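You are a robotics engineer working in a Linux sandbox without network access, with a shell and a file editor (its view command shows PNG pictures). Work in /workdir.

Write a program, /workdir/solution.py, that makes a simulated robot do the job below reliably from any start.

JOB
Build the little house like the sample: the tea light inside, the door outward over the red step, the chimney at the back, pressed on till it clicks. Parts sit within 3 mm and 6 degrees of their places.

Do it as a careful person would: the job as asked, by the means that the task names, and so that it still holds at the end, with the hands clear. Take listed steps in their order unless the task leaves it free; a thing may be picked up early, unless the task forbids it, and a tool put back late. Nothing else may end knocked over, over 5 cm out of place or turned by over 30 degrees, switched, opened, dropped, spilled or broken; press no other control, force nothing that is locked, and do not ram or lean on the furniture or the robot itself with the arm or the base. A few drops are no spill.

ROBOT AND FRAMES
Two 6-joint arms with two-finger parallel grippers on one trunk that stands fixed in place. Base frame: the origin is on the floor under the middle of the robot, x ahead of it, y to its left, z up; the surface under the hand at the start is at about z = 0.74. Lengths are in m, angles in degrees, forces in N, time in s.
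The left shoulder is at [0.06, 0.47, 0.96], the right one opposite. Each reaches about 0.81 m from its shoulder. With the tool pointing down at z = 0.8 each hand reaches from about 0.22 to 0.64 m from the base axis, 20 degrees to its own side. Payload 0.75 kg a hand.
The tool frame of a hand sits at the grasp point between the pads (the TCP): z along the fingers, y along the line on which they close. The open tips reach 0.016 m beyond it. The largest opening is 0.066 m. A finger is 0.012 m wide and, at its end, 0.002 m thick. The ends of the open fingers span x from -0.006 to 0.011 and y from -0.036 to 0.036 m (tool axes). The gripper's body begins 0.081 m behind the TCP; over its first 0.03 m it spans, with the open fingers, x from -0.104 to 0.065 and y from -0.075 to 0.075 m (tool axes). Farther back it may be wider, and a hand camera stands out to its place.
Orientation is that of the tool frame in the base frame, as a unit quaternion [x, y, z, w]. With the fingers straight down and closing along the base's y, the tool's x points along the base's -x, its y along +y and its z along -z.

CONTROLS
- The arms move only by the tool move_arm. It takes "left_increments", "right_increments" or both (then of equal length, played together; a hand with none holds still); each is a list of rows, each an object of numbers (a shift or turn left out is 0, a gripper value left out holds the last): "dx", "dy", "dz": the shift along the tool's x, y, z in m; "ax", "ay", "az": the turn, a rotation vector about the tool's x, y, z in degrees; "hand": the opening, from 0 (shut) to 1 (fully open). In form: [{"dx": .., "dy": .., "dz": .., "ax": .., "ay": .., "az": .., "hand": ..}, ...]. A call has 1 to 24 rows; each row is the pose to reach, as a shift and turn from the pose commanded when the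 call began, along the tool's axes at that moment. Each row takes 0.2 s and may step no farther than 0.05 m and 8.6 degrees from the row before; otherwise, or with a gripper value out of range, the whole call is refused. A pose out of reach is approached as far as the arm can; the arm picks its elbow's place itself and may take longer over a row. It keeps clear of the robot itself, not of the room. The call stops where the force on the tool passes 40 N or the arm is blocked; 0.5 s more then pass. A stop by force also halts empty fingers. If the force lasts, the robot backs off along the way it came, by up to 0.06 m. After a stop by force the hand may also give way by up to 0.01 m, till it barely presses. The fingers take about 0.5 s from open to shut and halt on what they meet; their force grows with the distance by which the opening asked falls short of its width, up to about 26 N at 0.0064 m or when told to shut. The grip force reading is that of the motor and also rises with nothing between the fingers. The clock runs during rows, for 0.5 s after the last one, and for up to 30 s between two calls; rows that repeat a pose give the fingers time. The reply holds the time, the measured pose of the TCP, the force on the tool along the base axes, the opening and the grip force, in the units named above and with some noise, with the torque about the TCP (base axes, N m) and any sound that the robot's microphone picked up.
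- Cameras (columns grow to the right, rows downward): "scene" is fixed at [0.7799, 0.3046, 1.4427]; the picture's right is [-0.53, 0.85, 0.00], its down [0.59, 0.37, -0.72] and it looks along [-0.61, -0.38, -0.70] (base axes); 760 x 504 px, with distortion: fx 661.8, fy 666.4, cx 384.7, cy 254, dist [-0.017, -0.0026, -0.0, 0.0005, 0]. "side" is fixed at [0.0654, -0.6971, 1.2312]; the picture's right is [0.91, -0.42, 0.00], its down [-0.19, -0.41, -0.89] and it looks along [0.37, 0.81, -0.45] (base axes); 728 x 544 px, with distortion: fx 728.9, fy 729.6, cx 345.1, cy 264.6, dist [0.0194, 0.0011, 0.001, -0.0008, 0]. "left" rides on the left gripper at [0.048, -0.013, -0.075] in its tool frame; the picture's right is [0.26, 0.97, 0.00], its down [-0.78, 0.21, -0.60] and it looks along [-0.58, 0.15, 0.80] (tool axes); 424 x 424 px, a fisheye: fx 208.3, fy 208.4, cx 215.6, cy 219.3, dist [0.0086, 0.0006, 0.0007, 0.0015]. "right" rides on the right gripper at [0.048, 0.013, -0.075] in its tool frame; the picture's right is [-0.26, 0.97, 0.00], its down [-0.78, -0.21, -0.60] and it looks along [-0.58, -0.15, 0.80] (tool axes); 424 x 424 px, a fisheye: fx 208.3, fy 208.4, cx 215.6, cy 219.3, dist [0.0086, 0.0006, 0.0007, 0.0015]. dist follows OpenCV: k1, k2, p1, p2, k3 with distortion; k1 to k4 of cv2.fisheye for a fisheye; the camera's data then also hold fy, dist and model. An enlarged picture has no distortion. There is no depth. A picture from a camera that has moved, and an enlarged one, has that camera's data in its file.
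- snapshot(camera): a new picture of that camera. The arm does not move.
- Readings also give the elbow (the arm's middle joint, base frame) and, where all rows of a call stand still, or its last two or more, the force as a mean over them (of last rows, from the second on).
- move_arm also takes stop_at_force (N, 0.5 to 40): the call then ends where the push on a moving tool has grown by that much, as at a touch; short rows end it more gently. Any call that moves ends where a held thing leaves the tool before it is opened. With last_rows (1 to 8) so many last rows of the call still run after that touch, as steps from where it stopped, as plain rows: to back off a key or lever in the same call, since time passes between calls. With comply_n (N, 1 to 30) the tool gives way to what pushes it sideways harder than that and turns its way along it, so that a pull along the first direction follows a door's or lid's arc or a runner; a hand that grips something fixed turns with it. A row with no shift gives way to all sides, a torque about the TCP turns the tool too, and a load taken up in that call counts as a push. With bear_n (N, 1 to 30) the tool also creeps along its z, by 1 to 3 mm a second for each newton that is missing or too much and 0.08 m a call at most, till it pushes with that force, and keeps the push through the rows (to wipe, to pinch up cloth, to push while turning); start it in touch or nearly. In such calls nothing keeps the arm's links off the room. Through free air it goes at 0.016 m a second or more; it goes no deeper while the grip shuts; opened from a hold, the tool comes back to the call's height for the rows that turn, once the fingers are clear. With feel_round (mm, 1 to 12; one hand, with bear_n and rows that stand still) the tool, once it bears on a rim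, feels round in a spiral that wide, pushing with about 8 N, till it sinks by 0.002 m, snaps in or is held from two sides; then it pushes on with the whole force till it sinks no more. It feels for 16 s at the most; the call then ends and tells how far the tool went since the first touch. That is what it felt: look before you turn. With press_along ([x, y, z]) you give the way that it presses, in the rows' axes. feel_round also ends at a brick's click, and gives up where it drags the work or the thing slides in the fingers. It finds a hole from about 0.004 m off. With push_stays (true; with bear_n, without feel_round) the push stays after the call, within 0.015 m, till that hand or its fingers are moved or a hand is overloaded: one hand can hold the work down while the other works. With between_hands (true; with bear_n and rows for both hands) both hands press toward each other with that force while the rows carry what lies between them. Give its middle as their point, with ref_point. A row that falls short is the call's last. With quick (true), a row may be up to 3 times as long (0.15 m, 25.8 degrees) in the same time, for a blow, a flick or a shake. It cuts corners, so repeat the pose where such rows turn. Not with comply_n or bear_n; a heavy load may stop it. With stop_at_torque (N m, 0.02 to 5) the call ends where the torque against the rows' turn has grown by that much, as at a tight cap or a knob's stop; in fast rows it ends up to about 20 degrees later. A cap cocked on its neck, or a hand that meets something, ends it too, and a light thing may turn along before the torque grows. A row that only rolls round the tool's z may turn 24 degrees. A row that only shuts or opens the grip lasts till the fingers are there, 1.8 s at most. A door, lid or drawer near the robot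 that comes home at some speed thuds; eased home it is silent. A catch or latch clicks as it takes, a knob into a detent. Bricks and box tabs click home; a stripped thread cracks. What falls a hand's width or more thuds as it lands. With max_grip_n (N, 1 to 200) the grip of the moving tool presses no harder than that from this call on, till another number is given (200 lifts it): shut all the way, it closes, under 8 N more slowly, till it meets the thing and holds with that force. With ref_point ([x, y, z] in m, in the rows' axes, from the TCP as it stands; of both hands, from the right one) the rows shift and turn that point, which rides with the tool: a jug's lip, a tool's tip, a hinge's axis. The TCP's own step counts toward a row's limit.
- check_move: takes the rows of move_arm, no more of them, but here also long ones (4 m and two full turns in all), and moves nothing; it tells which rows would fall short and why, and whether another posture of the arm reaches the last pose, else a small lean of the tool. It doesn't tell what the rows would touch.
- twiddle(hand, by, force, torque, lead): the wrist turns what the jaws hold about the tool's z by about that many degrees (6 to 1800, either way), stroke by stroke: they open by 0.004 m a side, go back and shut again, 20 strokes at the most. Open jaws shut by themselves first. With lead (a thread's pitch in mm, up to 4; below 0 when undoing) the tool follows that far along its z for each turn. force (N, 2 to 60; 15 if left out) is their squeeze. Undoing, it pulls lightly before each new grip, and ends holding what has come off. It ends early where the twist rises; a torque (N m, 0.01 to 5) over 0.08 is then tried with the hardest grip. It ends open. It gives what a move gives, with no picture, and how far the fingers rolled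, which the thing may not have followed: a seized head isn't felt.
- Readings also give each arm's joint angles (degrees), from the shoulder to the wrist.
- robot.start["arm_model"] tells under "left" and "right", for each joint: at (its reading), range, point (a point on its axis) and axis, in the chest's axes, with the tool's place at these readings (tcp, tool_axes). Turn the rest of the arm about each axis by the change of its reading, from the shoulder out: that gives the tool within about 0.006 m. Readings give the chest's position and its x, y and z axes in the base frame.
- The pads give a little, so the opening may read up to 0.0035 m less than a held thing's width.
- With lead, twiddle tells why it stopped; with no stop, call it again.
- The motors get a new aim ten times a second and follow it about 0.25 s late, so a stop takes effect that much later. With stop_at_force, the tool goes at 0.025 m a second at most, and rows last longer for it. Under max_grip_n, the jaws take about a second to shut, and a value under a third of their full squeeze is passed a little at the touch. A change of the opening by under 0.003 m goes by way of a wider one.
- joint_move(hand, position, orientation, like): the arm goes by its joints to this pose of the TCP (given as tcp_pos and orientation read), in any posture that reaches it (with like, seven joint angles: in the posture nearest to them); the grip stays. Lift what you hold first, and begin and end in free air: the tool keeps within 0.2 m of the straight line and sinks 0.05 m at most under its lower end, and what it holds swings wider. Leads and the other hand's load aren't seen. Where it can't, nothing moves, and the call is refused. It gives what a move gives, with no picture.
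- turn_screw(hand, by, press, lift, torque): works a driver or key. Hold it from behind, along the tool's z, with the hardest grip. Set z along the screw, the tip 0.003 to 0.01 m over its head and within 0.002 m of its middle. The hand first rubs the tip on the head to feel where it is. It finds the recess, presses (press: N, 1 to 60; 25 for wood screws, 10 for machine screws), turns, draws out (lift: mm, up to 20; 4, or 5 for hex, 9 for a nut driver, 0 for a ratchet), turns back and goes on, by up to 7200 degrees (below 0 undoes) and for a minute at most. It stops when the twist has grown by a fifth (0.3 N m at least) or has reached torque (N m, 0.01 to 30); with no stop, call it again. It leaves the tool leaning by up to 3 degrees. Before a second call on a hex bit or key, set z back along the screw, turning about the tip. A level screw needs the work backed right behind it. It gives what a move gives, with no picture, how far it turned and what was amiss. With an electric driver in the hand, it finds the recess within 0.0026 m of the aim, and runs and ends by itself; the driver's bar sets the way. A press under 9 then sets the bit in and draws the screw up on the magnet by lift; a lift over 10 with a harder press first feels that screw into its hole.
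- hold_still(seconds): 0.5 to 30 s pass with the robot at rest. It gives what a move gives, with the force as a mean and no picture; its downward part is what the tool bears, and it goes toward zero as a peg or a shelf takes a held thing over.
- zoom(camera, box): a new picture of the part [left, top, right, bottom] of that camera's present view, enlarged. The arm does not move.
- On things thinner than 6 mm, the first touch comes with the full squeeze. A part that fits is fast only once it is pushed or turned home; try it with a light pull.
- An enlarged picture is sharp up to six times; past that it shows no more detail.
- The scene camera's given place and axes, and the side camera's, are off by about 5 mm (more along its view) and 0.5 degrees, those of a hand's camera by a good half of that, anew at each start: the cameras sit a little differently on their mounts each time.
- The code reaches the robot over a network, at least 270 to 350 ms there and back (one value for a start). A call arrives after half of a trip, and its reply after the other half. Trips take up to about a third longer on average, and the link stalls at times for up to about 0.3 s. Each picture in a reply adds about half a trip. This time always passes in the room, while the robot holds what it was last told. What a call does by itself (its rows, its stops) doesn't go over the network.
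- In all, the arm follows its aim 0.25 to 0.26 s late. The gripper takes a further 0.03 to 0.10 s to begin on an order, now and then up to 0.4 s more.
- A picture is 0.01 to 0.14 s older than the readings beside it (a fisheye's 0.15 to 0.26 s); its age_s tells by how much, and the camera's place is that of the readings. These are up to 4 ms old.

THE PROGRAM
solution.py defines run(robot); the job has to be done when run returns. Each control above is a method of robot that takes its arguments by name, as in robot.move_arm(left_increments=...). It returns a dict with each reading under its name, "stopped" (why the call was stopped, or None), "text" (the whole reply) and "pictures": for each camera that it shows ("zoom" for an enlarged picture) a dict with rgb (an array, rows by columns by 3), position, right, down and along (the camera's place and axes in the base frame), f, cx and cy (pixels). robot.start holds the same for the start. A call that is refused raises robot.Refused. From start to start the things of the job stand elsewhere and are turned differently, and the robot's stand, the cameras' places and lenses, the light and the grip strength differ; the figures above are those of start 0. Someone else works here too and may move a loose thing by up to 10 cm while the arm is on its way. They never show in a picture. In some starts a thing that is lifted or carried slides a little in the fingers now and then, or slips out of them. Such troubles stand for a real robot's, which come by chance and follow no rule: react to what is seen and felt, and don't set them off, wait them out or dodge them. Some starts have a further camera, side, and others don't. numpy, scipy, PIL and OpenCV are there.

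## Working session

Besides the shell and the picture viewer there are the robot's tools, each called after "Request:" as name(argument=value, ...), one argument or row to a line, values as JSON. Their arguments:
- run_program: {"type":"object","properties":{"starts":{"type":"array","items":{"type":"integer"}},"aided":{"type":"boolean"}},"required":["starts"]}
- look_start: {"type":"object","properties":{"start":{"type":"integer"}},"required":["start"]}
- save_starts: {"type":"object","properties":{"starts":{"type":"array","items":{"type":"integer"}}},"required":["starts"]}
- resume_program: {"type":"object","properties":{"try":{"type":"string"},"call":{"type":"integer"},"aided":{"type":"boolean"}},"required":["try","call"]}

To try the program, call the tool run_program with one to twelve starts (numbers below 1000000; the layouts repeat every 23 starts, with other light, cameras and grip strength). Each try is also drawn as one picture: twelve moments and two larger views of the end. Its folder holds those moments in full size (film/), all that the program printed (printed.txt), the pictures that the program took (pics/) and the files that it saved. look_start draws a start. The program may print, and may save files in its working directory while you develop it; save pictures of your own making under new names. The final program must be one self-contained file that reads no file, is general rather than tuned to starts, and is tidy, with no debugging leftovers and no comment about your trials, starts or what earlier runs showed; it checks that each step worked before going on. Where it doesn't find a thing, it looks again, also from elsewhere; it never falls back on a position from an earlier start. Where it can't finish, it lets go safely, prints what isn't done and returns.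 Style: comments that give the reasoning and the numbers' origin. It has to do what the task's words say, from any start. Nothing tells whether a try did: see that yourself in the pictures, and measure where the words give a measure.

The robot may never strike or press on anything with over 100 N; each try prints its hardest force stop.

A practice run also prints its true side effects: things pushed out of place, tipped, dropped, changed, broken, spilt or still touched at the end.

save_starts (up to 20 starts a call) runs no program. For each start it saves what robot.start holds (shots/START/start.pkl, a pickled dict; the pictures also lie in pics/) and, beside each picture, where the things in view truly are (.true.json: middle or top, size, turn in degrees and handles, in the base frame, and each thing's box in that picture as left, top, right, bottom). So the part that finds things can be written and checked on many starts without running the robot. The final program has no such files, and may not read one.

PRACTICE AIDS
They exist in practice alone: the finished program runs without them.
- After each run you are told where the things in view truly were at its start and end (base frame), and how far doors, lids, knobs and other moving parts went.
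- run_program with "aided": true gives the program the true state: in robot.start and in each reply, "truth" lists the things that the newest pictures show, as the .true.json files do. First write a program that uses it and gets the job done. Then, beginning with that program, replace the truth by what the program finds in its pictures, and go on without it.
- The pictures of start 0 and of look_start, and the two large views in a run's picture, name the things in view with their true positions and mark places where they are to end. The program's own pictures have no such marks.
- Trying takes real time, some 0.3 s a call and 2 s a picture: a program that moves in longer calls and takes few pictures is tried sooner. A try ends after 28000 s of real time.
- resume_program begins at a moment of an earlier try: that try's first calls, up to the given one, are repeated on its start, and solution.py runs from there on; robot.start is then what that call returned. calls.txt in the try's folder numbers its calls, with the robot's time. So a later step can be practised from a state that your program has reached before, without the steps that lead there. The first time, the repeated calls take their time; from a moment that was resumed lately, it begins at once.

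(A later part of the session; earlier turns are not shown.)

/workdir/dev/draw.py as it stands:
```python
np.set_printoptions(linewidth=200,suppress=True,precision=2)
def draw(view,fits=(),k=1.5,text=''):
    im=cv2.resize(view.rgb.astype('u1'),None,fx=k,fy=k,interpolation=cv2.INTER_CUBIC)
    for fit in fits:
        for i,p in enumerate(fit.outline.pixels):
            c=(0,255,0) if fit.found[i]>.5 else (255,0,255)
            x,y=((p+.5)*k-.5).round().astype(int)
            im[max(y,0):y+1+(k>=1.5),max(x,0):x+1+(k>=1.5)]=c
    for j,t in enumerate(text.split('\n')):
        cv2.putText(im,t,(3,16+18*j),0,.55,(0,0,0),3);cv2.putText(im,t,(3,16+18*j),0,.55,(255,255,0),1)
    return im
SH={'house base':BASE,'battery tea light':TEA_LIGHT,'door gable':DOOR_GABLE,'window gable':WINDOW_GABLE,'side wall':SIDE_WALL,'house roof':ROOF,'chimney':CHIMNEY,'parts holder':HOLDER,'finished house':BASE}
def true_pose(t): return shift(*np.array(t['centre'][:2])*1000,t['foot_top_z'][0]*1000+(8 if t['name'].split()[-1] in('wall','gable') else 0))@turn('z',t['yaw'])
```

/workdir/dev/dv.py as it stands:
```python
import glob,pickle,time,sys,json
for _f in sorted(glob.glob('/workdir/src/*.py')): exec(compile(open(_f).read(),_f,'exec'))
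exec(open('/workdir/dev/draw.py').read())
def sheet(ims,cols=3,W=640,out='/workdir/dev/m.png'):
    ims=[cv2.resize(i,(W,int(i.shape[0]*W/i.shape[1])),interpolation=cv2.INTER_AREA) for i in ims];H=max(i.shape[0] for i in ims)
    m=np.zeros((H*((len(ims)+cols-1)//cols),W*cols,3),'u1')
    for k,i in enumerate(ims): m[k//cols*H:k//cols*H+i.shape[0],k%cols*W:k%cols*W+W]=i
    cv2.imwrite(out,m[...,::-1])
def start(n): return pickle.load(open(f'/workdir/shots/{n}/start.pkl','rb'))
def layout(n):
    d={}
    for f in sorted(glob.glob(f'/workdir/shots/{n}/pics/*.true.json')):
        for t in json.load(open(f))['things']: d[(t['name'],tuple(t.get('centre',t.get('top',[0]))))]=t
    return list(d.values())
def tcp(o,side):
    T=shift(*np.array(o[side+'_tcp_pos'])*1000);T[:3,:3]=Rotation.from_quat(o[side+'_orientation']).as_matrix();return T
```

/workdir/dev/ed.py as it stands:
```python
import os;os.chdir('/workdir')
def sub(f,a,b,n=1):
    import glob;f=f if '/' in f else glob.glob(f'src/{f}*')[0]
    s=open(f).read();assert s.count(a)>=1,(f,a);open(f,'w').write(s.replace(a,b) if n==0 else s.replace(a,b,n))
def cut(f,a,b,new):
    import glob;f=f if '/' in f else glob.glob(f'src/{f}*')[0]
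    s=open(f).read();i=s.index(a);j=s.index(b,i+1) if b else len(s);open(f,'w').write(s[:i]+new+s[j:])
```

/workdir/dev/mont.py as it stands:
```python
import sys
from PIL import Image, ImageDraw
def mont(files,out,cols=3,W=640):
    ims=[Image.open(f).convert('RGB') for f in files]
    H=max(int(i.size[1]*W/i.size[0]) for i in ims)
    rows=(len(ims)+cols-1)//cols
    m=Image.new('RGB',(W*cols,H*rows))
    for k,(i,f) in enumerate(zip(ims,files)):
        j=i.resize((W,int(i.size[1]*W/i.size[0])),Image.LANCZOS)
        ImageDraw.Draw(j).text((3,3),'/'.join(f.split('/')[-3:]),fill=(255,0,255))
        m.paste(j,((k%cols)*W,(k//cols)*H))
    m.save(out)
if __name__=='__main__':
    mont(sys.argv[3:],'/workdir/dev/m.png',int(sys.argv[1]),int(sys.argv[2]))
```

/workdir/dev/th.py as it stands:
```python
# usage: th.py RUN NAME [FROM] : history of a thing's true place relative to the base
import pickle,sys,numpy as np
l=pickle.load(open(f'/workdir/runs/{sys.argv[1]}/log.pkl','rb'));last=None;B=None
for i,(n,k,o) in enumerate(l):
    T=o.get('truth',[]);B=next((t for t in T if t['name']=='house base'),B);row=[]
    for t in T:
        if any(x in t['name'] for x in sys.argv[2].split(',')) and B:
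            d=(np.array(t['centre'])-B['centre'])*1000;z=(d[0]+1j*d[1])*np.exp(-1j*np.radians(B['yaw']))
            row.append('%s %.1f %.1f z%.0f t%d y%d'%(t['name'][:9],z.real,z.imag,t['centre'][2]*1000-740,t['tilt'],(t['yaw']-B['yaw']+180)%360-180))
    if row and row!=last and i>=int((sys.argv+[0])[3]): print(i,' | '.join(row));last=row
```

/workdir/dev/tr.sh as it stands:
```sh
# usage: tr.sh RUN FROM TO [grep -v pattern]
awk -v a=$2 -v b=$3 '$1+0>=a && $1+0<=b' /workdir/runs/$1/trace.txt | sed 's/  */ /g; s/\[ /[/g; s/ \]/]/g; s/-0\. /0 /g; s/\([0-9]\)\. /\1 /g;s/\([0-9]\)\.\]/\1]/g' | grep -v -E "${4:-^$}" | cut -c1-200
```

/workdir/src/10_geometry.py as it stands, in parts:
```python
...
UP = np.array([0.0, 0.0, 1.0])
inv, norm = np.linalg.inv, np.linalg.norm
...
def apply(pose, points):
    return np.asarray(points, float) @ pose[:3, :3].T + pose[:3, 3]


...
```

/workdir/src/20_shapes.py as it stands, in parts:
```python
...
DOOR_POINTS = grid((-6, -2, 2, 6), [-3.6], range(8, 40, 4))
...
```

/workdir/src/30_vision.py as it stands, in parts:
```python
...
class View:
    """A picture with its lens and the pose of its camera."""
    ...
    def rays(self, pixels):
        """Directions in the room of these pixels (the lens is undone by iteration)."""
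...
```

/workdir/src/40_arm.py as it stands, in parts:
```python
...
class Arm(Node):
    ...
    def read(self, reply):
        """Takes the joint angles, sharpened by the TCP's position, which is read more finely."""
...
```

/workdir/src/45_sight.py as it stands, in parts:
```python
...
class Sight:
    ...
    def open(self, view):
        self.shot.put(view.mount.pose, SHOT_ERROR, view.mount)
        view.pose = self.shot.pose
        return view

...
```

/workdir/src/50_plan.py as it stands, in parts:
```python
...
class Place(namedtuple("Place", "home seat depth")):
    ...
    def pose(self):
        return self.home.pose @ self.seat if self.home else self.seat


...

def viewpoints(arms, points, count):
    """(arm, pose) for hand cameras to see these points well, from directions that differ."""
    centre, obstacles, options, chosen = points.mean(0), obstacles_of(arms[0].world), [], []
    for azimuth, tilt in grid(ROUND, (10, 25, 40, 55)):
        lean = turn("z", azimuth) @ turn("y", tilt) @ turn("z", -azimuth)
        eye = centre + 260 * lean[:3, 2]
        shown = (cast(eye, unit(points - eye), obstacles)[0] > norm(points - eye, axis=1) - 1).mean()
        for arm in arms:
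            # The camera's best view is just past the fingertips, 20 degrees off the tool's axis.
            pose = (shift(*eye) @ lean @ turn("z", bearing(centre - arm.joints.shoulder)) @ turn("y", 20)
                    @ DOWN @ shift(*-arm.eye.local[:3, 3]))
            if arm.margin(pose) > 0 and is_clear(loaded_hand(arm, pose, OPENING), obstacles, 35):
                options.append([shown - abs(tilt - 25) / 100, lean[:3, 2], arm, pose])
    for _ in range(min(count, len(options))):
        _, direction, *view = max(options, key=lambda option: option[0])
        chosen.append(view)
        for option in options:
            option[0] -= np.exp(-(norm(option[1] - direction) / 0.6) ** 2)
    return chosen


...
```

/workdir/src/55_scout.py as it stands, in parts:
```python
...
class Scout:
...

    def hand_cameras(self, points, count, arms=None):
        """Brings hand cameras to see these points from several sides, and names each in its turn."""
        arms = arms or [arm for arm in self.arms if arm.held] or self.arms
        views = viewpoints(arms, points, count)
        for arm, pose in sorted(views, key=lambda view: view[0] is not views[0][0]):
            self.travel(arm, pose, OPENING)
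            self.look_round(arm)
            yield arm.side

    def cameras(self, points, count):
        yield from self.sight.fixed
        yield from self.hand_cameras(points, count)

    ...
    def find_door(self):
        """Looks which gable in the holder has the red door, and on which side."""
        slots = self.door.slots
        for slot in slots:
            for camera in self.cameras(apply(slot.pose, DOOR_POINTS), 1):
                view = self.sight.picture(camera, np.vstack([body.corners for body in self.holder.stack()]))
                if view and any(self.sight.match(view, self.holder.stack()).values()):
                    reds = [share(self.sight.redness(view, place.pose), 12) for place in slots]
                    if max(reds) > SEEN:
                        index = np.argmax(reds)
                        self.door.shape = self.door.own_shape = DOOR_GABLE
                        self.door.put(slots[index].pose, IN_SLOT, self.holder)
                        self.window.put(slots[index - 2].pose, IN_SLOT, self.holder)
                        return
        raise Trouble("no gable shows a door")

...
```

```bash
cd /workdir && sh dev/tr.sh 020_start14 0 75 'glide' | head -60; ls runs/020_start14 | head -80 | tr '\n' ' '
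```

```text
 0 0 SURVEY
 7 21 see scene* 
 7 21 FIND sample,base,holder,roof,tea light,chimney
 16 21 try scene sample 0.94 [457 -265 740 0 0 -56] 
 16 21 try scene sample 0.93 [458 -264 740 0 0 -56] 
 17 21 try scene base 0.96 [447 14 740 0 0 156] 
 17 21 try scene base 0.95 [447 14 740 0 0 156] 
 18 21 try scene holder 0.99 [354 195 740 0 0 -70] 
 18 21 try scene holder 0.99 [353 194 740 0 0 -70] 
 19 21 try scene roof 0.71 [286 -111 740 0 0 102] 
 19 21 try scene roof 0.72 [286 -111 740 0 0 102] 
 20 21 try scene tea light 0.84 [265 41 740 0 0 -0] 
 20 21 try scene tea light 0.85 [265 41 740 0 0 -0] 
 21 21 try scene chimney 1.00 [398 -101 740 0 0 0] 
 21 21 try scene chimney 1.00 [398 -101 740 0 0 0] 
 25 42 see left* sample+ 0.89/786 [-19.1 11.7 -31.2 0.2 4.1 -0.8] 
 27 44 see left finger+ 0.93/98 [4.5 -0.8 -3.1 0.2 0 -0.2] 
 29 46 see left finger+ 0.96/82 [0.2 0 -0.3 0 -0.1 0] 
 30 46 see left* sample+ 0.93/520 [-0.3 -0.3 -0.2 -0.1 0.1 -0.1] 
 31 46 see left holder+ 0.90/586 [-0.2 0.5 0.8 0 0 -0.1] 
 34 58 see right* sample+ 0.96/716 [-19.2 -5.9 -12.5 -0.8 4.7 -1.3] 
 36 60 see right finger+ 0.94/98 [1.9 1 -6.8 0.2 0 -0.2] 
 38 62 see right finger+ 0.95/94 [0.2 0.1 -0.5 0.1 0 -0] 
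 39 62 see right* sample+ 0.96/684 [0.3 0.2 -0.1 0 0 -0] 
 40 62 see right base 0.93/577 [0.2 -0.6 0.7 -0.3 -0.3 -0.1] 
 40 62 FIND_DOOR
 41 62 see scene holder+ 0.99/700 [-0.2 0.1 0.1 0 0 0] 
 42 62 see side holder+ 0.97/751 [0.3 3.7 -0.3 -0.1 -0.1 0.3] 
 46 76 see left* sample+ 0.91/768 [1.2 -2 1.9 0.1 0 -0.2] 
 47 76 see left holder+ 0.94/683 [0.1 0.3 1.7 0.1 0.1 -0] 
 48 76 see scene holder+ 0.99/699 [-0.3 0 0.1 0 0 -0] 
 49 76 see side holder+ 0.98/751 [-0.1 -0.1 0.1 0 0 -0] 
 51 82 see left* sample+ 0.69/804 [3.2 -6.4 2.4 -1 0.3 0.1] MISS window gable
 52 82 see left holder+ 0.89/642 [1.6 0.4 1.3 0 0.5 -0.1] 
 53 82 see scene holder+ 0.95/700 [-0.3 0 0 0 0 -0] 
 54 82 see side holder+ 0.97/745 [-0.1 -0.1 0.1 0 0 0] 
 56 88 see left* sample+ 0.90/493 [-0.9 0 -2.4 0.3 0.1 -0.3] 
 57 88 see left holder+ 0.92/524 [0.2 1 0.5 0 -0.1 -0.1] 
 58 88 see scene holder+ 0.99/699 [-0.3 0 0.1 0 0 -0] 
 59 88 see side holder+ 0.98/743 [0 0 0 0 0 0] 
 61 94 see left* sample+ 0.81/535 [2.8 -2.3 -0.3 -0.3 0.3 -0] 
 62 94 see left holder+ 0.92/562 [-0.1 0.7 0.3 0 0.4 -0] 
 62 94 TROUBLE no gable shows a door
 62 94 RECOVER
 62 94 SURVEY
 64 99 see scene* sample 0.93/447 | holder+ 0.96/417 | base 0.93/441 | tea light 0.98/63 | roof 0.94/201 | chimney 1.00/32 
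 68 105 see left* sample+ 0.90/714 [-0.4 0.3 -2.2 -0.1 0.2 0] 
 70 107 see left finger+ 0.86/92 [0.4 -0.1 -0.6 0 0 -0] 
 72 109 see left finger+ 0.96/86 [0.3 -0.1 -0.2 0 0 0] 
 73 109 see left* sample+ 0.92/415 [0.1 0.2 0.1 0 0 0] 
 74 109 see left holder+ 0.90/567 [-0.1 0.6 0.5 0.1 -0.1 -0] 
calls.txt film film.png log.pkl o007.jpg o016.jpg o017.jpg o018.jpg o019.jpg o020.jpg o021.jpg o025.jpg o027.jpg o029.jpg o030.jpg o031.jpg o034.jpg o036.jpg o038.jpg o039.jpg o040.jpg o041.jpg o042.jpg o046.jpg o047.jpg o048.jpg o049.jpg o051.jpg o052.jpg o053.jpg o054.jpg o056.jpg o057.jpg o058.jpg o059.jpg o061.jpg o062.jpg o064.jpg o068.jpg o070.jpg o072.jpg o073.jpg o074.jpg o078.jpg o080.jpg o082.jpg o083.jpg o084.jpg o085.jpg o086.jpg o090.jpg o091.jpg o092.jpg o093.jpg o095.jpg o096.jpg o097.jpg o098.jpg o100.jpg o101.jpg o102.jpg o103.jpg o105.jpg o106.jpg o108.jpg o112.jpg o114.jpg o116.jpg o117.jpg o118.jpg o122.jpg o124.jpg o126.jpg o127.jpg o128.jpg o129.jpg o130.jpg o134.jpg o135.jpg o136.jpg 
```

```bash
cd /workdir && R=runs/020_start14; python3 dev/mont.py 3 520 $R/o041.jpg $R/o042.jpg $R/o047.jpg $R/o052.jpg $R/o057.jpg $R/o062.jpg
```

```text
(no output)
```

View /workdir/dev/m.png

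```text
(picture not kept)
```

```bash
cd /workdir && cat > /tmp/e.py <<'E'
exec(open('/workdir/dev/ed.py').read())
sub('55','''            for camera in self.cameras(apply(slot.pose, DOOR_POINTS), 1):''','''            for camera in self.cameras(apply(slot.pose, DOOR_POINTS), 2, facing=-slot.pose[:3, 1]):''')
sub('55','''    def hand_cameras(self, points, count, arms=None):''','''    def hand_cameras(self, points, count, arms=None, facing=UP):''')
sub('55','''viewpoints(arms, points, count)''','''viewpoints(arms, points, count, facing)''')
sub('55','''    def cameras(self, points, count):
        yield from self.sight.fixed
        yield from self.hand_cameras(points, count)''','''    def cameras(self, points, count, facing=UP):
        yield from self.sight.fixed
        yield from self.hand_cameras(points, count, facing=facing)''')
sub('50','''def viewpoints(arms, points, count):
    """(arm, pose) for hand cameras to see these points well, from directions that differ."""''','''def viewpoints(arms, points, count, facing):
    """(arm, pose) for hand cameras to see points that face one way, from directions that differ."""''')
sub('50','''> norm(points - eye, axis=1) - 1).mean()
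''','''> norm(points - eye, axis=1) - 1).mean()
        shown *= min(lean[:3, 2] @ facing / 0.4, 1)
''')
E
python3 /tmp/e.py; sh dev/tr.sh 020_start3 60 400 'glide|see ' | head -120
```

```text
 63 121 DELIVER left P(base [471 -23 758])
 63 121 PUT left P(base [471 -23 758])
 64 128 INJECT tea light 21 24 [471 -23 819]
 66 132 TROUBLE the tea light slipped out of the fingers
 66 132 RECOVER
 67 132 INSPECT roof roof
 69 132 FIND tea light
 71 141 HUNT tea light
 83 164 !! move_arm {'heard': 'thud'}
 85 166 likely [607 92 875] tilt 104 3s [72, 73, 77, 80, 85]
 96 183 likely [638 62 946] tilt 49 2s [86, 87, 90, 93, 96]
 96 183 try scene tea light 0.14 [640 71 930 -2 -49 148] [0.15 0.14 0.18 0.17 0.12 0.1] [86, 87, 90, 93, 96]
 109 212 likely [755 224 777] tilt 108 3s [97, 98, 102, 105, 109]
 116 224 likely [768 199 810] tilt 90 1s [110, 113, 116]
 116 224 try side tea light 0.06 [792 201 817 -137 -13 109] [0.09 0.1 0.09 0.03 0.08 0.04] [110, 113, 116]
 116 224 TROUBLE the tea light is not to be found
 116 224 RECOVER
 117 224 FIND tea light
 118 234 HUNT tea light
 130 254 likely [398 19 759] tilt 4 3s [119, 120, 123, 126, 130]
 143 279 likely [399 19 759] tilt 1 2s [131, 132, 135, 138, 143]
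 143 279 try scene tea light 0.91 [399 19 742 0 0 14] [0.91 0.9 0.9 0.91 0.32 0.27] [131, 132, 135, 138, 143]
 143 279 => tea light [398.6 19 759.5] tilt 0 yaw 142 TRUE [399 19 758] tilt 0 yaw -178.0
 143 279 => tea light [398.6 19 759.5] tilt 0 yaw 142 TRUE [399 19 758] tilt 0 yaw -178.0
 143 279 ADVANCE tea light
 143 279 PICK right tea light G(lean 10 hd -30 tip [0 0 10] w37)
 143 279 TAKE right tea light G(lean 10 hd -30 tip [0 0 10] w37)
 163 334 DELIVER right P(base [471 -21 758])
 163 334 PUT right P(base [471 -21 758])
 199 415 TROUBLE the right arm does not reach there
 199 415 RECOVER
 201 425 RESUME right 
 201 425 DELIVER right P( [275 20 740])
 201 425 PUT right P( [275 20 740])
 212 445 RELEASE right 
 218 453 => tea light [-60 189.7 -15.5 0 -0.3 -0.1]
 219 453 INSPECT tea light tea light
 221 453 PICK right tea light G(lean 10 hd 0 tip [0 0 10] w37)
 221 453 TAKE right tea light G(lean 10 hd 0 tip [0 0 10] w37)
 236 491 DELIVER right P(base [472 -21 758])
 236 491 PUT right P(base [472 -21 758])
 250 521 RELEASE right base
 256 529 => tea light [0.4 0.1 0.2 -0.1 -0.5 -0.1]
 257 529 SLIDE_BASE [420.7 18.6 10.2]
 257 529 TAKE right base G(lean 15 hd 0 tip [0 0 22] w57)
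 276 584 => [433.18 8.24 9.03]
 277 584 INSPECT roof roof
 278 584 ADVANCE side wall
 278 584 PICK left side wall G(lean 25 hd 0 tip [-7 0 47] w6)
 278 584 TAKE left side wall G(lean 25 hd 0 tip [-7 0 47] w6)
 294 626 DELIVER left P(base [468 13 766])
 294 626 PUT left P(base [468 13 766])
 295 631 INJECT side wall 13 22 [445 55 831]
 297 635 TROUBLE the side wall slipped out of the fingers
 297 635 RECOVER
 298 635 INSPECT chimney chimney
 300 635 FIND side wall
 301 642 HUNT side wall
 315 667 likely [444 110 755] tilt 73 3s [302, 303, 307, 310, 315]
 329 697 likely [443 110 752] tilt 83 2s [316, 317, 321, 324, 329]
 329 697 try scene side wall 0.88 [457 88 747 34 -85 -131] [0.88 0.88 0.22 0.77 0.46 0.21] [316, 317, 321, 324, 329]
 329 697 => side wall [443.6 108 756.6] tilt 69 yaw -149 TRUE [444 107 757] tilt 69 yaw 31.0
 329 697 => side wall [443.6 108 756.6] tilt 69 yaw -149 TRUE [444 107 757] tilt 69 yaw 31.0
 329 697 ADVANCE side wall
 329 697 PICK left side wall G(lean 80 hd 90 tip [0 -2 33] w57)
 329 697 TAKE left side wall G(lean 80 hd 90 tip [0 -2 33] w57)
 349 751 PICK right side wall G(lean 25 hd 0 tip [0 0 45] w6)
 349 751 TAKE right side wall G(lean 25 hd 0 tip [0 0 45] w6)
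 367 794 DELIVER right P(base [468 13 766])
 367 794 PUT right P(base [468 13 766])
 368 794 !! move_arm {'stopped': 'stopped in row 13 (left hand): the arm was blocked (hand on the other arm); the commanded pose is now the measured one', 'stops so far': 1}
 368 799 TROUBLE the left arm stopped in row 13 (left hand): the arm was blocked (hand on the other arm); the commanded pose is now the measured one
 368 799 RECOVER
 369 799 !! move_arm {'stops so far': 1}
 370 803 !! move_arm {'stops so far': 1}
 371 806 !! move_arm {'stops so far': 1}
 372 811 RESUME right 
 372 811 DELIVER right P(base [468 13 766])
 372 811 PUT right P(base [468 13 766])
 372 811 TROUBLE the left arm has no clear way
 372 811 RECOVER
 373 811 !! move_arm {'stops so far': 1}
 374 817 RESUME right 
 374 817 SET_DOWN right
 374 817 TROUBLE the left arm has no clear way
 374 817 RECOVER
 375 817 !! move_arm {'stops so far': 1}
 376 823 RESUME right 
 376 823 SET_DOWN right
 376 823 TROUBLE the left arm has no clear way
 376 823 RECOVER
 377 823 !! move_arm {'stops so far': 1}
 378 829 RESUME right 
 378 829 SET_DOWN right
 378 829 TROUBLE the left arm has no clear way
 378 829 LEAVE
 378 829 RECOVER
 379 829 !! move_arm {'stops so far': 1}
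 379 836 RESUME right 
 379 836 SET_DOWN right
 379 836 TROUBLE the left arm has no clear way
 379 836 RECOVER
 380 836 !! move_arm {'stops so far': 1}
 380 841 RESUME right 
 380 841 SET_DOWN right
 380 841 TROUBLE the left arm has no clear way
 380 841 RECOVER
 381 841 !! move_arm {'stops so far': 1}
 381 846 RESUME right 
 381 846 SET_DOWN right
 381 846 TROUBLE the left arm has no clear way
 381 846 RECOVER
 382 846 !! move_arm {'stops so far': 1}
 382 852 RESUME right 
 382 852 SET_DOWN right
 382 852 TROUBLE the left arm has no clear way
```

```bash
cd /workdir && python3 dev/th.py 020_start3 'tea' 55 | head -40; sh dev/tr.sh 020_start3 163 201 | head -60
```

```text
55 battery t -60.2 243.8 z18 t0 y-151
60 battery t -62.1 242.5 z37 t0 y-151
64 battery t -2.7 -0.7 z77 t0 y162
65 battery t -14.4 -0.9 z44 t0 y150
66 battery t -4.1 -1.1 z43 t13 y146
70 battery t 64.5 477.7 z296 t11 y-149
72 battery t 64.5 477.7 z296 t12 y-149
74 battery t 63.7 478.2 z295 t12 y-149
81 battery t 62.8 478.7 z295 t12 y-149
82 battery t 59.5 81.1 z170 t29 y149
83 battery t -41.9 71.5 z18 t0 y152
159 battery t -40.5 71.9 z18 t0 y152
160 battery t -45.1 69.9 z30 t2 y152
162 battery t -45.1 69.9 z31 t2 y152
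164 battery t -1.9 -1.2 z56 t1 y101
166 battery t -1.9 -1.2 z55 t1 y101
169 battery t 0.5 0.9 z48 t1 y101
170 battery t 0.5 0.9 z45 t1 y100
171 battery t 0.0 0.0 z50 t0 y101
175 battery t -1.9 -1.2 z40 t16 y101
176 battery t -1.9 -1.2 z41 t18 y101
177 battery t -1.9 -1.2 z41 t18 y100
178 battery t -1.9 -1.2 z41 t19 y100
179 battery t -1.9 -1.2 z39 t12 y100
180 battery t -2.4 -2.1 z45 t12 y99
181 battery t -1.4 -0.4 z50 t12 y100
185 battery t -0.5 -0.9 z42 t11 y100
186 battery t 0.0 0.0 z42 t13 y100
188 battery t -1.4 -0.4 z41 t20 y99
189 battery t -1.9 -1.2 z40 t18 y99
190 battery t -2.4 -2.1 z47 t17 y99
191 battery t 0.0 0.0 z49 t18 y99
192 battery t -4.6 -2.0 z46 t17 y99
193 battery t -1.4 -0.4 z54 t18 y99
196 battery t -0.5 -0.9 z54 t18 y99
200 battery t -1.9 -1.2 z69 t18 y99
202 battery t -148.2 135.2 z34 t2 y68
206 battery t -148.7 134.4 z34 t2 y68
207 battery t -147.4 134.7 z22 t1 y68
208 battery t -147.0 133.4 z23 t1 y68
 163 334 see side tea light 0.83/28 [0.2 0.6 -0.6 0 0 -0] 
 163 334 DELIVER right P(base [471 -21 758])
 163 334 PUT right P(base [471 -21 758])
 165 340 see right* sample+ 0.95/445 [0.3 -0.6 1 -0.2 -0.1 -0.1] 
 166 340 see right base 0.98/439 [0 0.4 0.5 0.1 0 0] | tea light 0.91/154 [-0.1 -0.1 -0.1 -0.6 -0.7 0.1] 
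 167 340 see scene base 0.92/325 [-0.7 -0.3 0.3 0 0 -0.1] | tea light 0.28/23 [0 0 0 0 0 -0] MISS tea light
 168 340 see side base 0.65/279 [0.4 -0.4 0.3 0 0 -0.1] | tea light 0.00/0 [0 0 0 0 0 -0] 
 170 348 glide [-0.7 0.3 -2.8] push 0 w 35.4 z 31.0
 171 352 glide [-0.3 -0.4 2.1] push 0 w 35.4 z 31.0
 172 352 see right base 0.98/448 [0 0.2 0.2 0.1 0 0.1] | tea light 0.88/137 [-0.1 0.1 0.1 0.2 0.1 -0] 
 173 352 see scene base 0.90/299 [-0.5 -0.2 0.3 0 0 -0] | tea light 0.13/24 [0 -0.1 -0.2 0 0 0] MISS tea light
 174 352 see side base 0.67/242 [0.4 -0.3 0.3 0 0 -0] | tea light 0.00/0 [0 0 0 0 0 -0] 
 175 359 glide [-1.3 -1.8 -1.4] push 2 w 35.3 z 25.0
 177 366 glide [-0.2 0 4.9] push 2.5 w 35.4 z 18.0
 178 370 glide [-0.3 0.1 4.6] push 4 w 35.4 z 18.0
 179 375 glide [-0.7 -0.4 2.7] push 6 w 35.6 z 18.0
 181 380 glide [0.1 0.6 0.1] push 0 w 35.6 z 31.0
 182 380 see right base 0.97/438 [0 -0.1 0.2 0 0.1 -0.1] | tea light 0.51/161 [-0.9 0.5 -0.7 -0.6 -0.9 -0.1] 
 183 380 see scene base 0.90/286 [-0.7 -0.2 0.3 0 0 0.1] | tea light 0.15/22 [0 0 -0.1 0 0 -0] MISS tea light
 184 380 see side base 0.67/234 [0.2 -0.2 0.1 -0.1 0 -0] | tea light 0.00/0 [0 0 0 0 0 -0] 
 185 388 glide [-0.6 -1.1 -2.3] push 2 w 35.6 z 25.0
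 187 394 glide [0 0.2 4.5] push 2.5 w 35.6 z 18.0
 188 399 glide [-0.3 0.2 2.8] push 4 w 35.6 z 18.0
 189 403 glide [-0.7 -0.8 2.1] push 6 w 35.6 z 18.0
 191 408 glide [0.4 1.2 -2] push 0 w 35.6 z 31.0
 192 412 glide [-2.6 -2.9 -5.6] push 0 w 35.6 z 31.0
 193 415 glide [0 0.5 2.4] push 0 w 35.6 z 31.0
 194 415 see right base 0.96/442 [0 0.2 0.3 0.1 0 0] | tea light 0.39/163 [-0.6 0.2 -0.4 -0.5 -0.9 0] MISS tea light
 195 415 see scene base 0.92/294 [-0.6 -0.3 0.2 0 0 -0] | tea light 0.39/21 [0.3 -0.2 -0.3 -0.1 -0.1 0] MISS tea light
 196 415 see side base 0.66/215 [0.2 -0.3 0.2 0 0 -0] | tea light 0.00/0 [0 0 0 0 0 -0] 
 197 415 see right base 0.96/443 [-0.1 0.1 0 0 0 0] | tea light 0.86/146 [2.8 -1.9 4.2 -9.3 -14.2 -0] 
 198 415 see scene base 0.91/294 [-0.4 -0.2 0.2 0 0 0] | tea light 0.45/15 [0 0 -0.1 0 0 -0] 
 199 415 see side base 0.66/216 [0.2 -0.2 0.1 0 0 -0] | tea light 0.00/0 [0 0 0 0 0 0] 
 199 415 TROUBLE the right arm does not reach there
 199 415 RECOVER
 200 425 glide [-0.3 -0.3 -1.6] push 0 w 35.6 z 55.0
 201 425 see scene* sample 0.91/410 | holder+ 0.94/489 | base 0.82/277 | roof 0.99/80 | chimney 1.00/31 
 201 425 RESUME right 
 201 425 DELIVER right P( [275 20 740])
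 201 425 PUT right P( [275 20 740])
```

```bash
cd /workdir && cat > /tmp/a.py <<'E'
exec(open('/workdir/dev/dv.py').read())
l=pickle.load(open('/workdir/runs/020_start3/log.pkl','rb'))
ims=[]
for i in range(344,374):
    n,k,o=l[i]
    if n=='move_arm': print(i,[x for x in k if 'incr' in x][0][:5],len(list(k.values())[0]),np.round(np.array(o['left_tcp_pos'])*1000),np.round(np.delete(o['left_joint angles'],2)),np.round(np.array(o['right_tcp_pos'])*1000),np.round(np.delete(o['right_joint angles'],2)))
    if n=='snapshot' and k['camera']=='scene': ims.append(o['pictures']['scene']['rgb']);print('pic',i)
sheet(ims[:1],1,1000)
E
python3 /tmp/a.py
```

```text
345 left_ 24 [445.  71. 917.] [ 66.  41.  82. -76.  72. -28.] [ 290. -426. 1062.] [ 11. -24. 113.  -1.  90.  10.]
346 left_ 14 [362. -10. 861.] [  74.   44.   99. -113.   61.  -34.] [ 290. -426. 1062.] [ 11. -24. 113.  -1.  90.  10.]
350 right 21 [361. -11. 861.] [  74.   44.   99. -113.   61.  -34.] [379. -27. 947.] [ 51.  25.  80.  11.  54. -30.]
351 right 2 [361. -12. 861.] [  74.   44.   99. -113.   61.  -34.] [379. -27. 945.] [ 51.  25.  80.  11.  54. -30.]
354 right 7 [361. -12. 861.] [  74.   44.   99. -113.   61.  -33.] [386. -10. 910.] [ 52.  31.  78.  11.  50. -30.]
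355 right 13 [361. -12. 861.] [  74.   44.   99. -113.   61.  -33.] [385. -10. 909.] [ 52.  31.  78.  12.  50. -30.]
357 right 14 [361. -12. 861.] [  74.   44.   99. -113.   61.  -33.] [387.  -6. 905.] [ 52.  32.  77.  12.  49. -30.]
358 right 20 [361. -12. 861.] [  74.   44.   99. -113.   61.  -33.] [386.  -1. 893.] [ 52.  33.  77.  12.  48. -30.]
359 right 13 [361. -12. 861.] [  74.   44.   99. -113.   61.  -33.] [387.  -0. 893.] [ 52.  33.  77.  12.  48. -30.]
360 right 13 [361. -12. 861.] [  74.   44.   99. -113.   61.  -33.] [387.  -2. 891.] [ 52.  33.  77.  12.  48. -30.]
361 right 5 [361. -12. 861.] [  74.   44.   99. -113.   61.  -33.] [387.  -2. 891.] [ 52.  33.  77.  12.  48. -30.]
362 left_ 2 [361. -12. 861.] [  74.   44.   99. -113.   61.  -33.] [387.  -2. 891.] [ 52.  33.  77.  12.  48. -30.]
363 left_ 21 [344.  -3. 864.] [  76.   42.  102. -112.   63.  -33.] [387.  -2. 892.] [ 52.  33.  77.  12.  48. -30.]
364 left_ 5 [325.   1. 867.] [  79.   41.  104. -110.   64.  -32.] [387.  -2. 892.] [ 52.  33.  77.  12.  48. -30.]
368 left_ 24 [327.   5. 952.] [ 79.  27. 104. -98.  59. -57.] [393.  -1. 908.] [ 52.  32.  76.  12.  48. -29.]
369 left_ 13 [326.   6. 949.] [ 79.  28. 104. -98.  59. -56.] [392.  -1. 908.] [ 52.  32.  76.  12.  48. -30.]
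370 left_ 13 [326.   3. 952.] [ 79.  28. 103. -97.  59. -58.] [393.  -1. 908.] [ 52.  32.  76.  12.  48. -30.]
371 right 21 [326.   3. 953.] [ 79.  28. 103. -97.  60. -58.] [392.  -1. 924.] [ 52.  31.  74.  11.  52. -29.]
pic 372
373 right 20 [326.   3. 953.] [ 79.  28. 103. -97.  60. -58.] [390.  -1. 944.] [ 52.  30.  73.  11.  54. -28.]
```

View /workdir/dev/m.png

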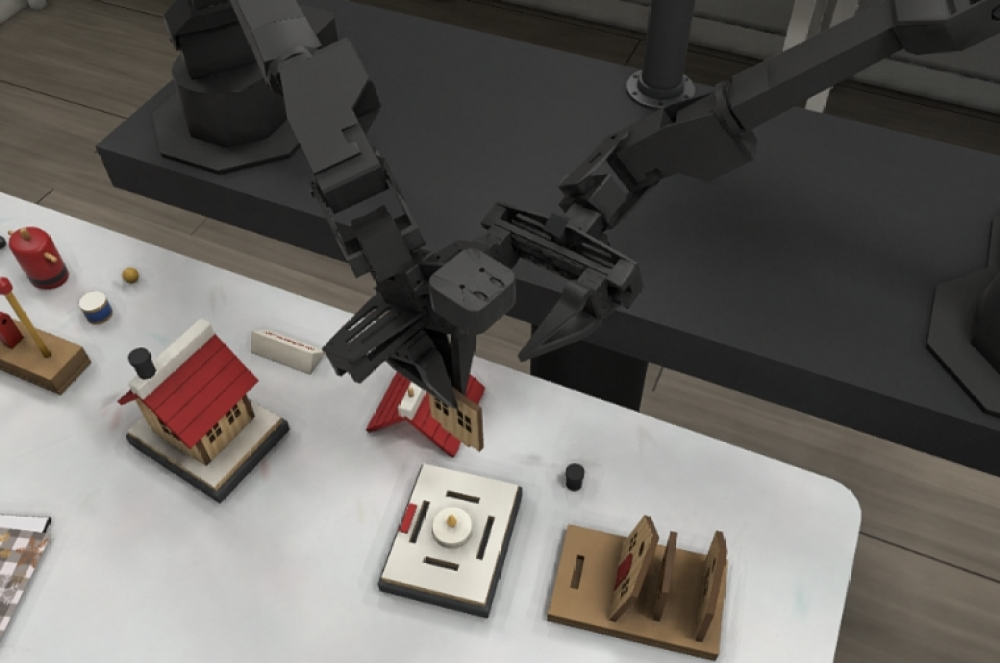

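```bash
cd /workdir && cat > /tmp/a.py <<'E'
exec(open('/workdir/dev/dv.py').read())
l=pickle.load(open('/workdir/runs/020_start3/log.pkl','rb'))
for i in (364,368):
    n,k,o=l[i];r=list(k.values())[0];print([np.round(list(x.values()),3).tolist() for x in r[:14:2]]);print(o['text'][:700]);print()
E
python3 /tmp/a.py; grep -n "withdraw(giver" solution.py src/*
```

```text
[[0.003, 0.001, -0.018, -0.126, 0.056, -0.597], [0.002, 0.002, -0.048, -0.151, -0.029, -0.675], [0.002, 0.002, -0.063, -0.162, -0.069, -0.714]]
time_s: 793.8
left_tcp_pos: [0.3249, 0.001, 0.8669]
left_orientation: [0.759, -0.122, 0.629, 0.111]
left_wrist_force: [1.3, -2.1, -2.4]
left_moment: [0.06, 0.0, -0.07]
left_grip_width: 0.0661
left_grasp_force: 0.0
left_joint angles: [78.9, 40.6, 0.0, 104.5, -109.6, 64.3, -32.5]
left_elbow: [0.1066, 0.2353, 1.15]
left hand out of reach, approached as far as the arm can: row 2 (row 2: the arm would meet the robot's body; short by 0.009 m and 0.0 degrees)
right_tcp_pos: [0.3872, -0.0015, 0.8922]
right_orientation: [-0.6, 0.773, 0.123, 0.166]
right_wrist_force: [0.3, 0.1, -0.4]
right_moment: [0.03, -0.01, -0.03]
right_grip_width: 0.0055
right_grasp_force: 13.6
right_joint angles: [52.0, 33.3, 0.

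[[0.014, 0.001, -0.003, -0.112, -0.083, 0.807], [0.044, 0.002, -0.008, -0.118, 0.105, 0.819], [0.078, 0.007, -0.012, -0.274, 0.72, -0.037], [0.108, 0.008, -0.017, -0.25, 0.933, -0.03], [0.138, 0.009, -0.022, -0.207, 1.154, -0.025], [0.168, 0.009, -0.028, -0.144, 1.379, -0.025], [0.198, 0.01, -0.033, -0.059, 1.604, -0.03]]
time_s: 799.2
left_tcp_pos: [0.3268, 0.0047, 0.9521]
left_orientation: [0.774, -0.162, 0.61, 0.054]
left_wrist_force: [0.6, -2.1, -1.1]
left_moment: [0.1, 0.01, -0.03]
left_grip_width: 0.0661
left_grasp_force: 0.0
left_joint angles: [78.7, 27.4, 0.0, 103.6, -97.6, 59.4, -57.3]
left_elbow: [0.0944, 0.281, 1.1995]
right_tcp_pos: [0.3928, -0.001, 0.9085]
right_orientation: [-0.592, 0.775, 0.129, 0.18]
right_wrist_force: [2.1, 1.9, 1.0]
right_moment: [-0.11, 0.19, 0.02]
right_grip_width: 0.0055
right_grasp_force: 13.6
right_joint angles: [51.5, 31.9, 0.0, 76.4, 12.2, 48.3, -29.4]
right_elbow: [0.1885, -0.3081, 1.1826]
left joints allow a turn about the tool's z of: [110.0, -230.0]
chest position

solution.py:1841:            self.withdraw(giver, 80)
src/60_job.py:47:            self.withdraw(giver, 80)
```

```bash
cd /workdir && cat > /tmp/a.py <<'E'
exec(open('/workdir/dev/dv.py').read())
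l=pickle.load(open('/workdir/runs/020_start3/log.pkl','rb'))
v=View(l[372][2]['pictures']['scene'])
def hit(p,z):
    r=v.rays(np.array([p])*.76)[0];return (v.pose[:3,3]+r*(z-v.pose[2,3])/r[2]).round()
for z in (800,820,833,850):
    print(z,'disc',hit((212,122),z),'corner',hit((42,152),z),'edge',hit((900,430),z),'mast',hit((660,88),z),'back',hit((500,25),z))
for z in (740,760,780,800): print(z,'low corner',hit((66,201),z),'low edge',hit((1000,513),z))
print(hit((850,490),740),hit((0,193),740),hit((820,660),740))
E
python3 /tmp/a.py; grep -l "out of reach" runs/*/calls.txt | head
```

```text
800 disc [  54. -528.  800.] corner [ 193. -691.  800.] edge [182. 369. 800.] mast [-257.  -11.  800.] back [-312. -277.  800.]
820 disc [  74. -507.  820.] corner [ 209. -665.  820.] edge [198. 365. 820.] mast [-228.   -5.  820.] back [-281. -263.  820.]
833 disc [  87. -493.  833.] corner [ 220. -649.  833.] edge [209. 362. 833.] mast [-209.   -1.  833.] back [-262. -254.  833.]
850 disc [ 105. -475.  850.] corner [ 233. -627.  850.] edge [223. 358. 850.] mast [-185.    4.  850.] back [-236. -242.  850.]
740 low corner [ 210. -666.  740.] low edge [192. 486. 740.]
760 low corner [ 224. -643.  760.] low edge [207. 479. 760.]
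780 low corner [ 238. -620.  780.] low edge [222. 472. 780.]
800 low corner [ 253. -597.  800.] low edge [237. 465. 800.]
[225. 347. 740.] [ 233. -758.  740.] [406. 353. 740.]
```

```bash
cd /workdir && cat > /tmp/a.py <<'E'
import pickle,glob
for f in sorted(glob.glob('/workdir/runs/*/log.pkl')):
    try: l=pickle.load(open(f,'rb'))
    except Exception as e: continue
    for i,(n,k,o) in enumerate(l):
        for s in o.get('text','').split('\n'):
            if 'out of reach' in s: print(f[14:26],i,s[:10],s[60:200])
E
python3 /tmp/a.py | head -20; du -sh runs; df -h /workdir | tail -1; cat dev/b4.py
```

```text
020_start3/l 364 left hand  w 2 (row 2: the arm would meet the robot's body; short by 0.009 m and 0.0 degrees)
4.3G	runs
/dev/vda        252G  5.9G   76G   8% /
exec(open('/workdir/dev/dv.py').read())
def scene(n):
    class R: start=start(n)
    B=Builder(R);L=layout(n)
    m={'house base':B.base,'battery tea light':B.light,'house roof':B.roof,'chimney':B.chimney,'finished house':B.sample}
    H=[t for t in L if t['name']=='parts holder' and t['centre'][1]>-.3][0];B.holder.put(true_pose(H),EXACT);B.holder.regain()
    B.door.shape=B.door.own_shape=DOOR_GABLE
    for t in L:
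        if t['name'] in m: m[t['name']].put(true_pose(t),EXACT);m[t['name']].regain()
    card=[t for t in L if t['name']=='sample card'][0];c=np.array(card['centre'])*1000
    X,Y=np.meshgrid(CELL_X,CELL_Y,indexing='ij');bad=(X<c[0]-100)|((abs(X-c[0])<20)&(abs(Y-c[1])<42))
    B.sight.votes=np.array([~bad,bad]).astype(int)
    B.o=o=[]
    def pick(a,p,g):
        for x in B.arms: x.held=None
        a.held=p;a.grasp=g;o.append(p.name[:3]+':'+a.side[0]+'%.0f'%(180-tilt_of(p.pose@g.pose))+('' if g.force<100 else '/w%.0f c%.1f'%(g.width,g.cost)))
    def deliver(a,pl):
        B.link.heard+='snap'*(pl.home is B.roof);p=a.held;p.put(pl.pose,EXACT,pl.home);a.held=None;p.upset=tilt_of(p.pose)>20
        if pl.home is not p.seats[0].home or a.grasp.force>100: o.append('->%s%s lean%.0f'%(pl.home and pl.home.name or '',to_six(pl.pose)[:2].round(),180-tilt_of(pl.pose@a.grasp.pose))+' LYING'*int(p.upset))
    def slide(site):
        a,g,way=plan_slide(B.arms,B.base,site,obstacles_of(B.world,*B.base.stack()));s0=site_of(B.base);B.base.put(way[-1],EXACT);o.append('slide:%s%s%s%s'%(a.side[0],lean(g),(site-s0).round().astype(int),'' if norm(way[-1]-on_table(*site))<.01 else 'PART'))
    B.slide_base=slide;B.pick=pick;B.deliver=deliver
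    B.review=B.measure_house=B.park=B.watch=B.recover=lambda *a:0
    B.travel=lambda *a:o.append('HANDOVER')
    return B
lean=lambda g:'%.0f'%(180-tilt_of(g.pose))
if __name__=='__main__':
  for n in map(int,sys.argv[1:]):
    B=scene(n);t0=time.time();B.build()
    print(n,'%.0fs'%(time.time()-t0),*B.o[:16],[p.name for p in B.unfinished()] or '',flush=True)
```

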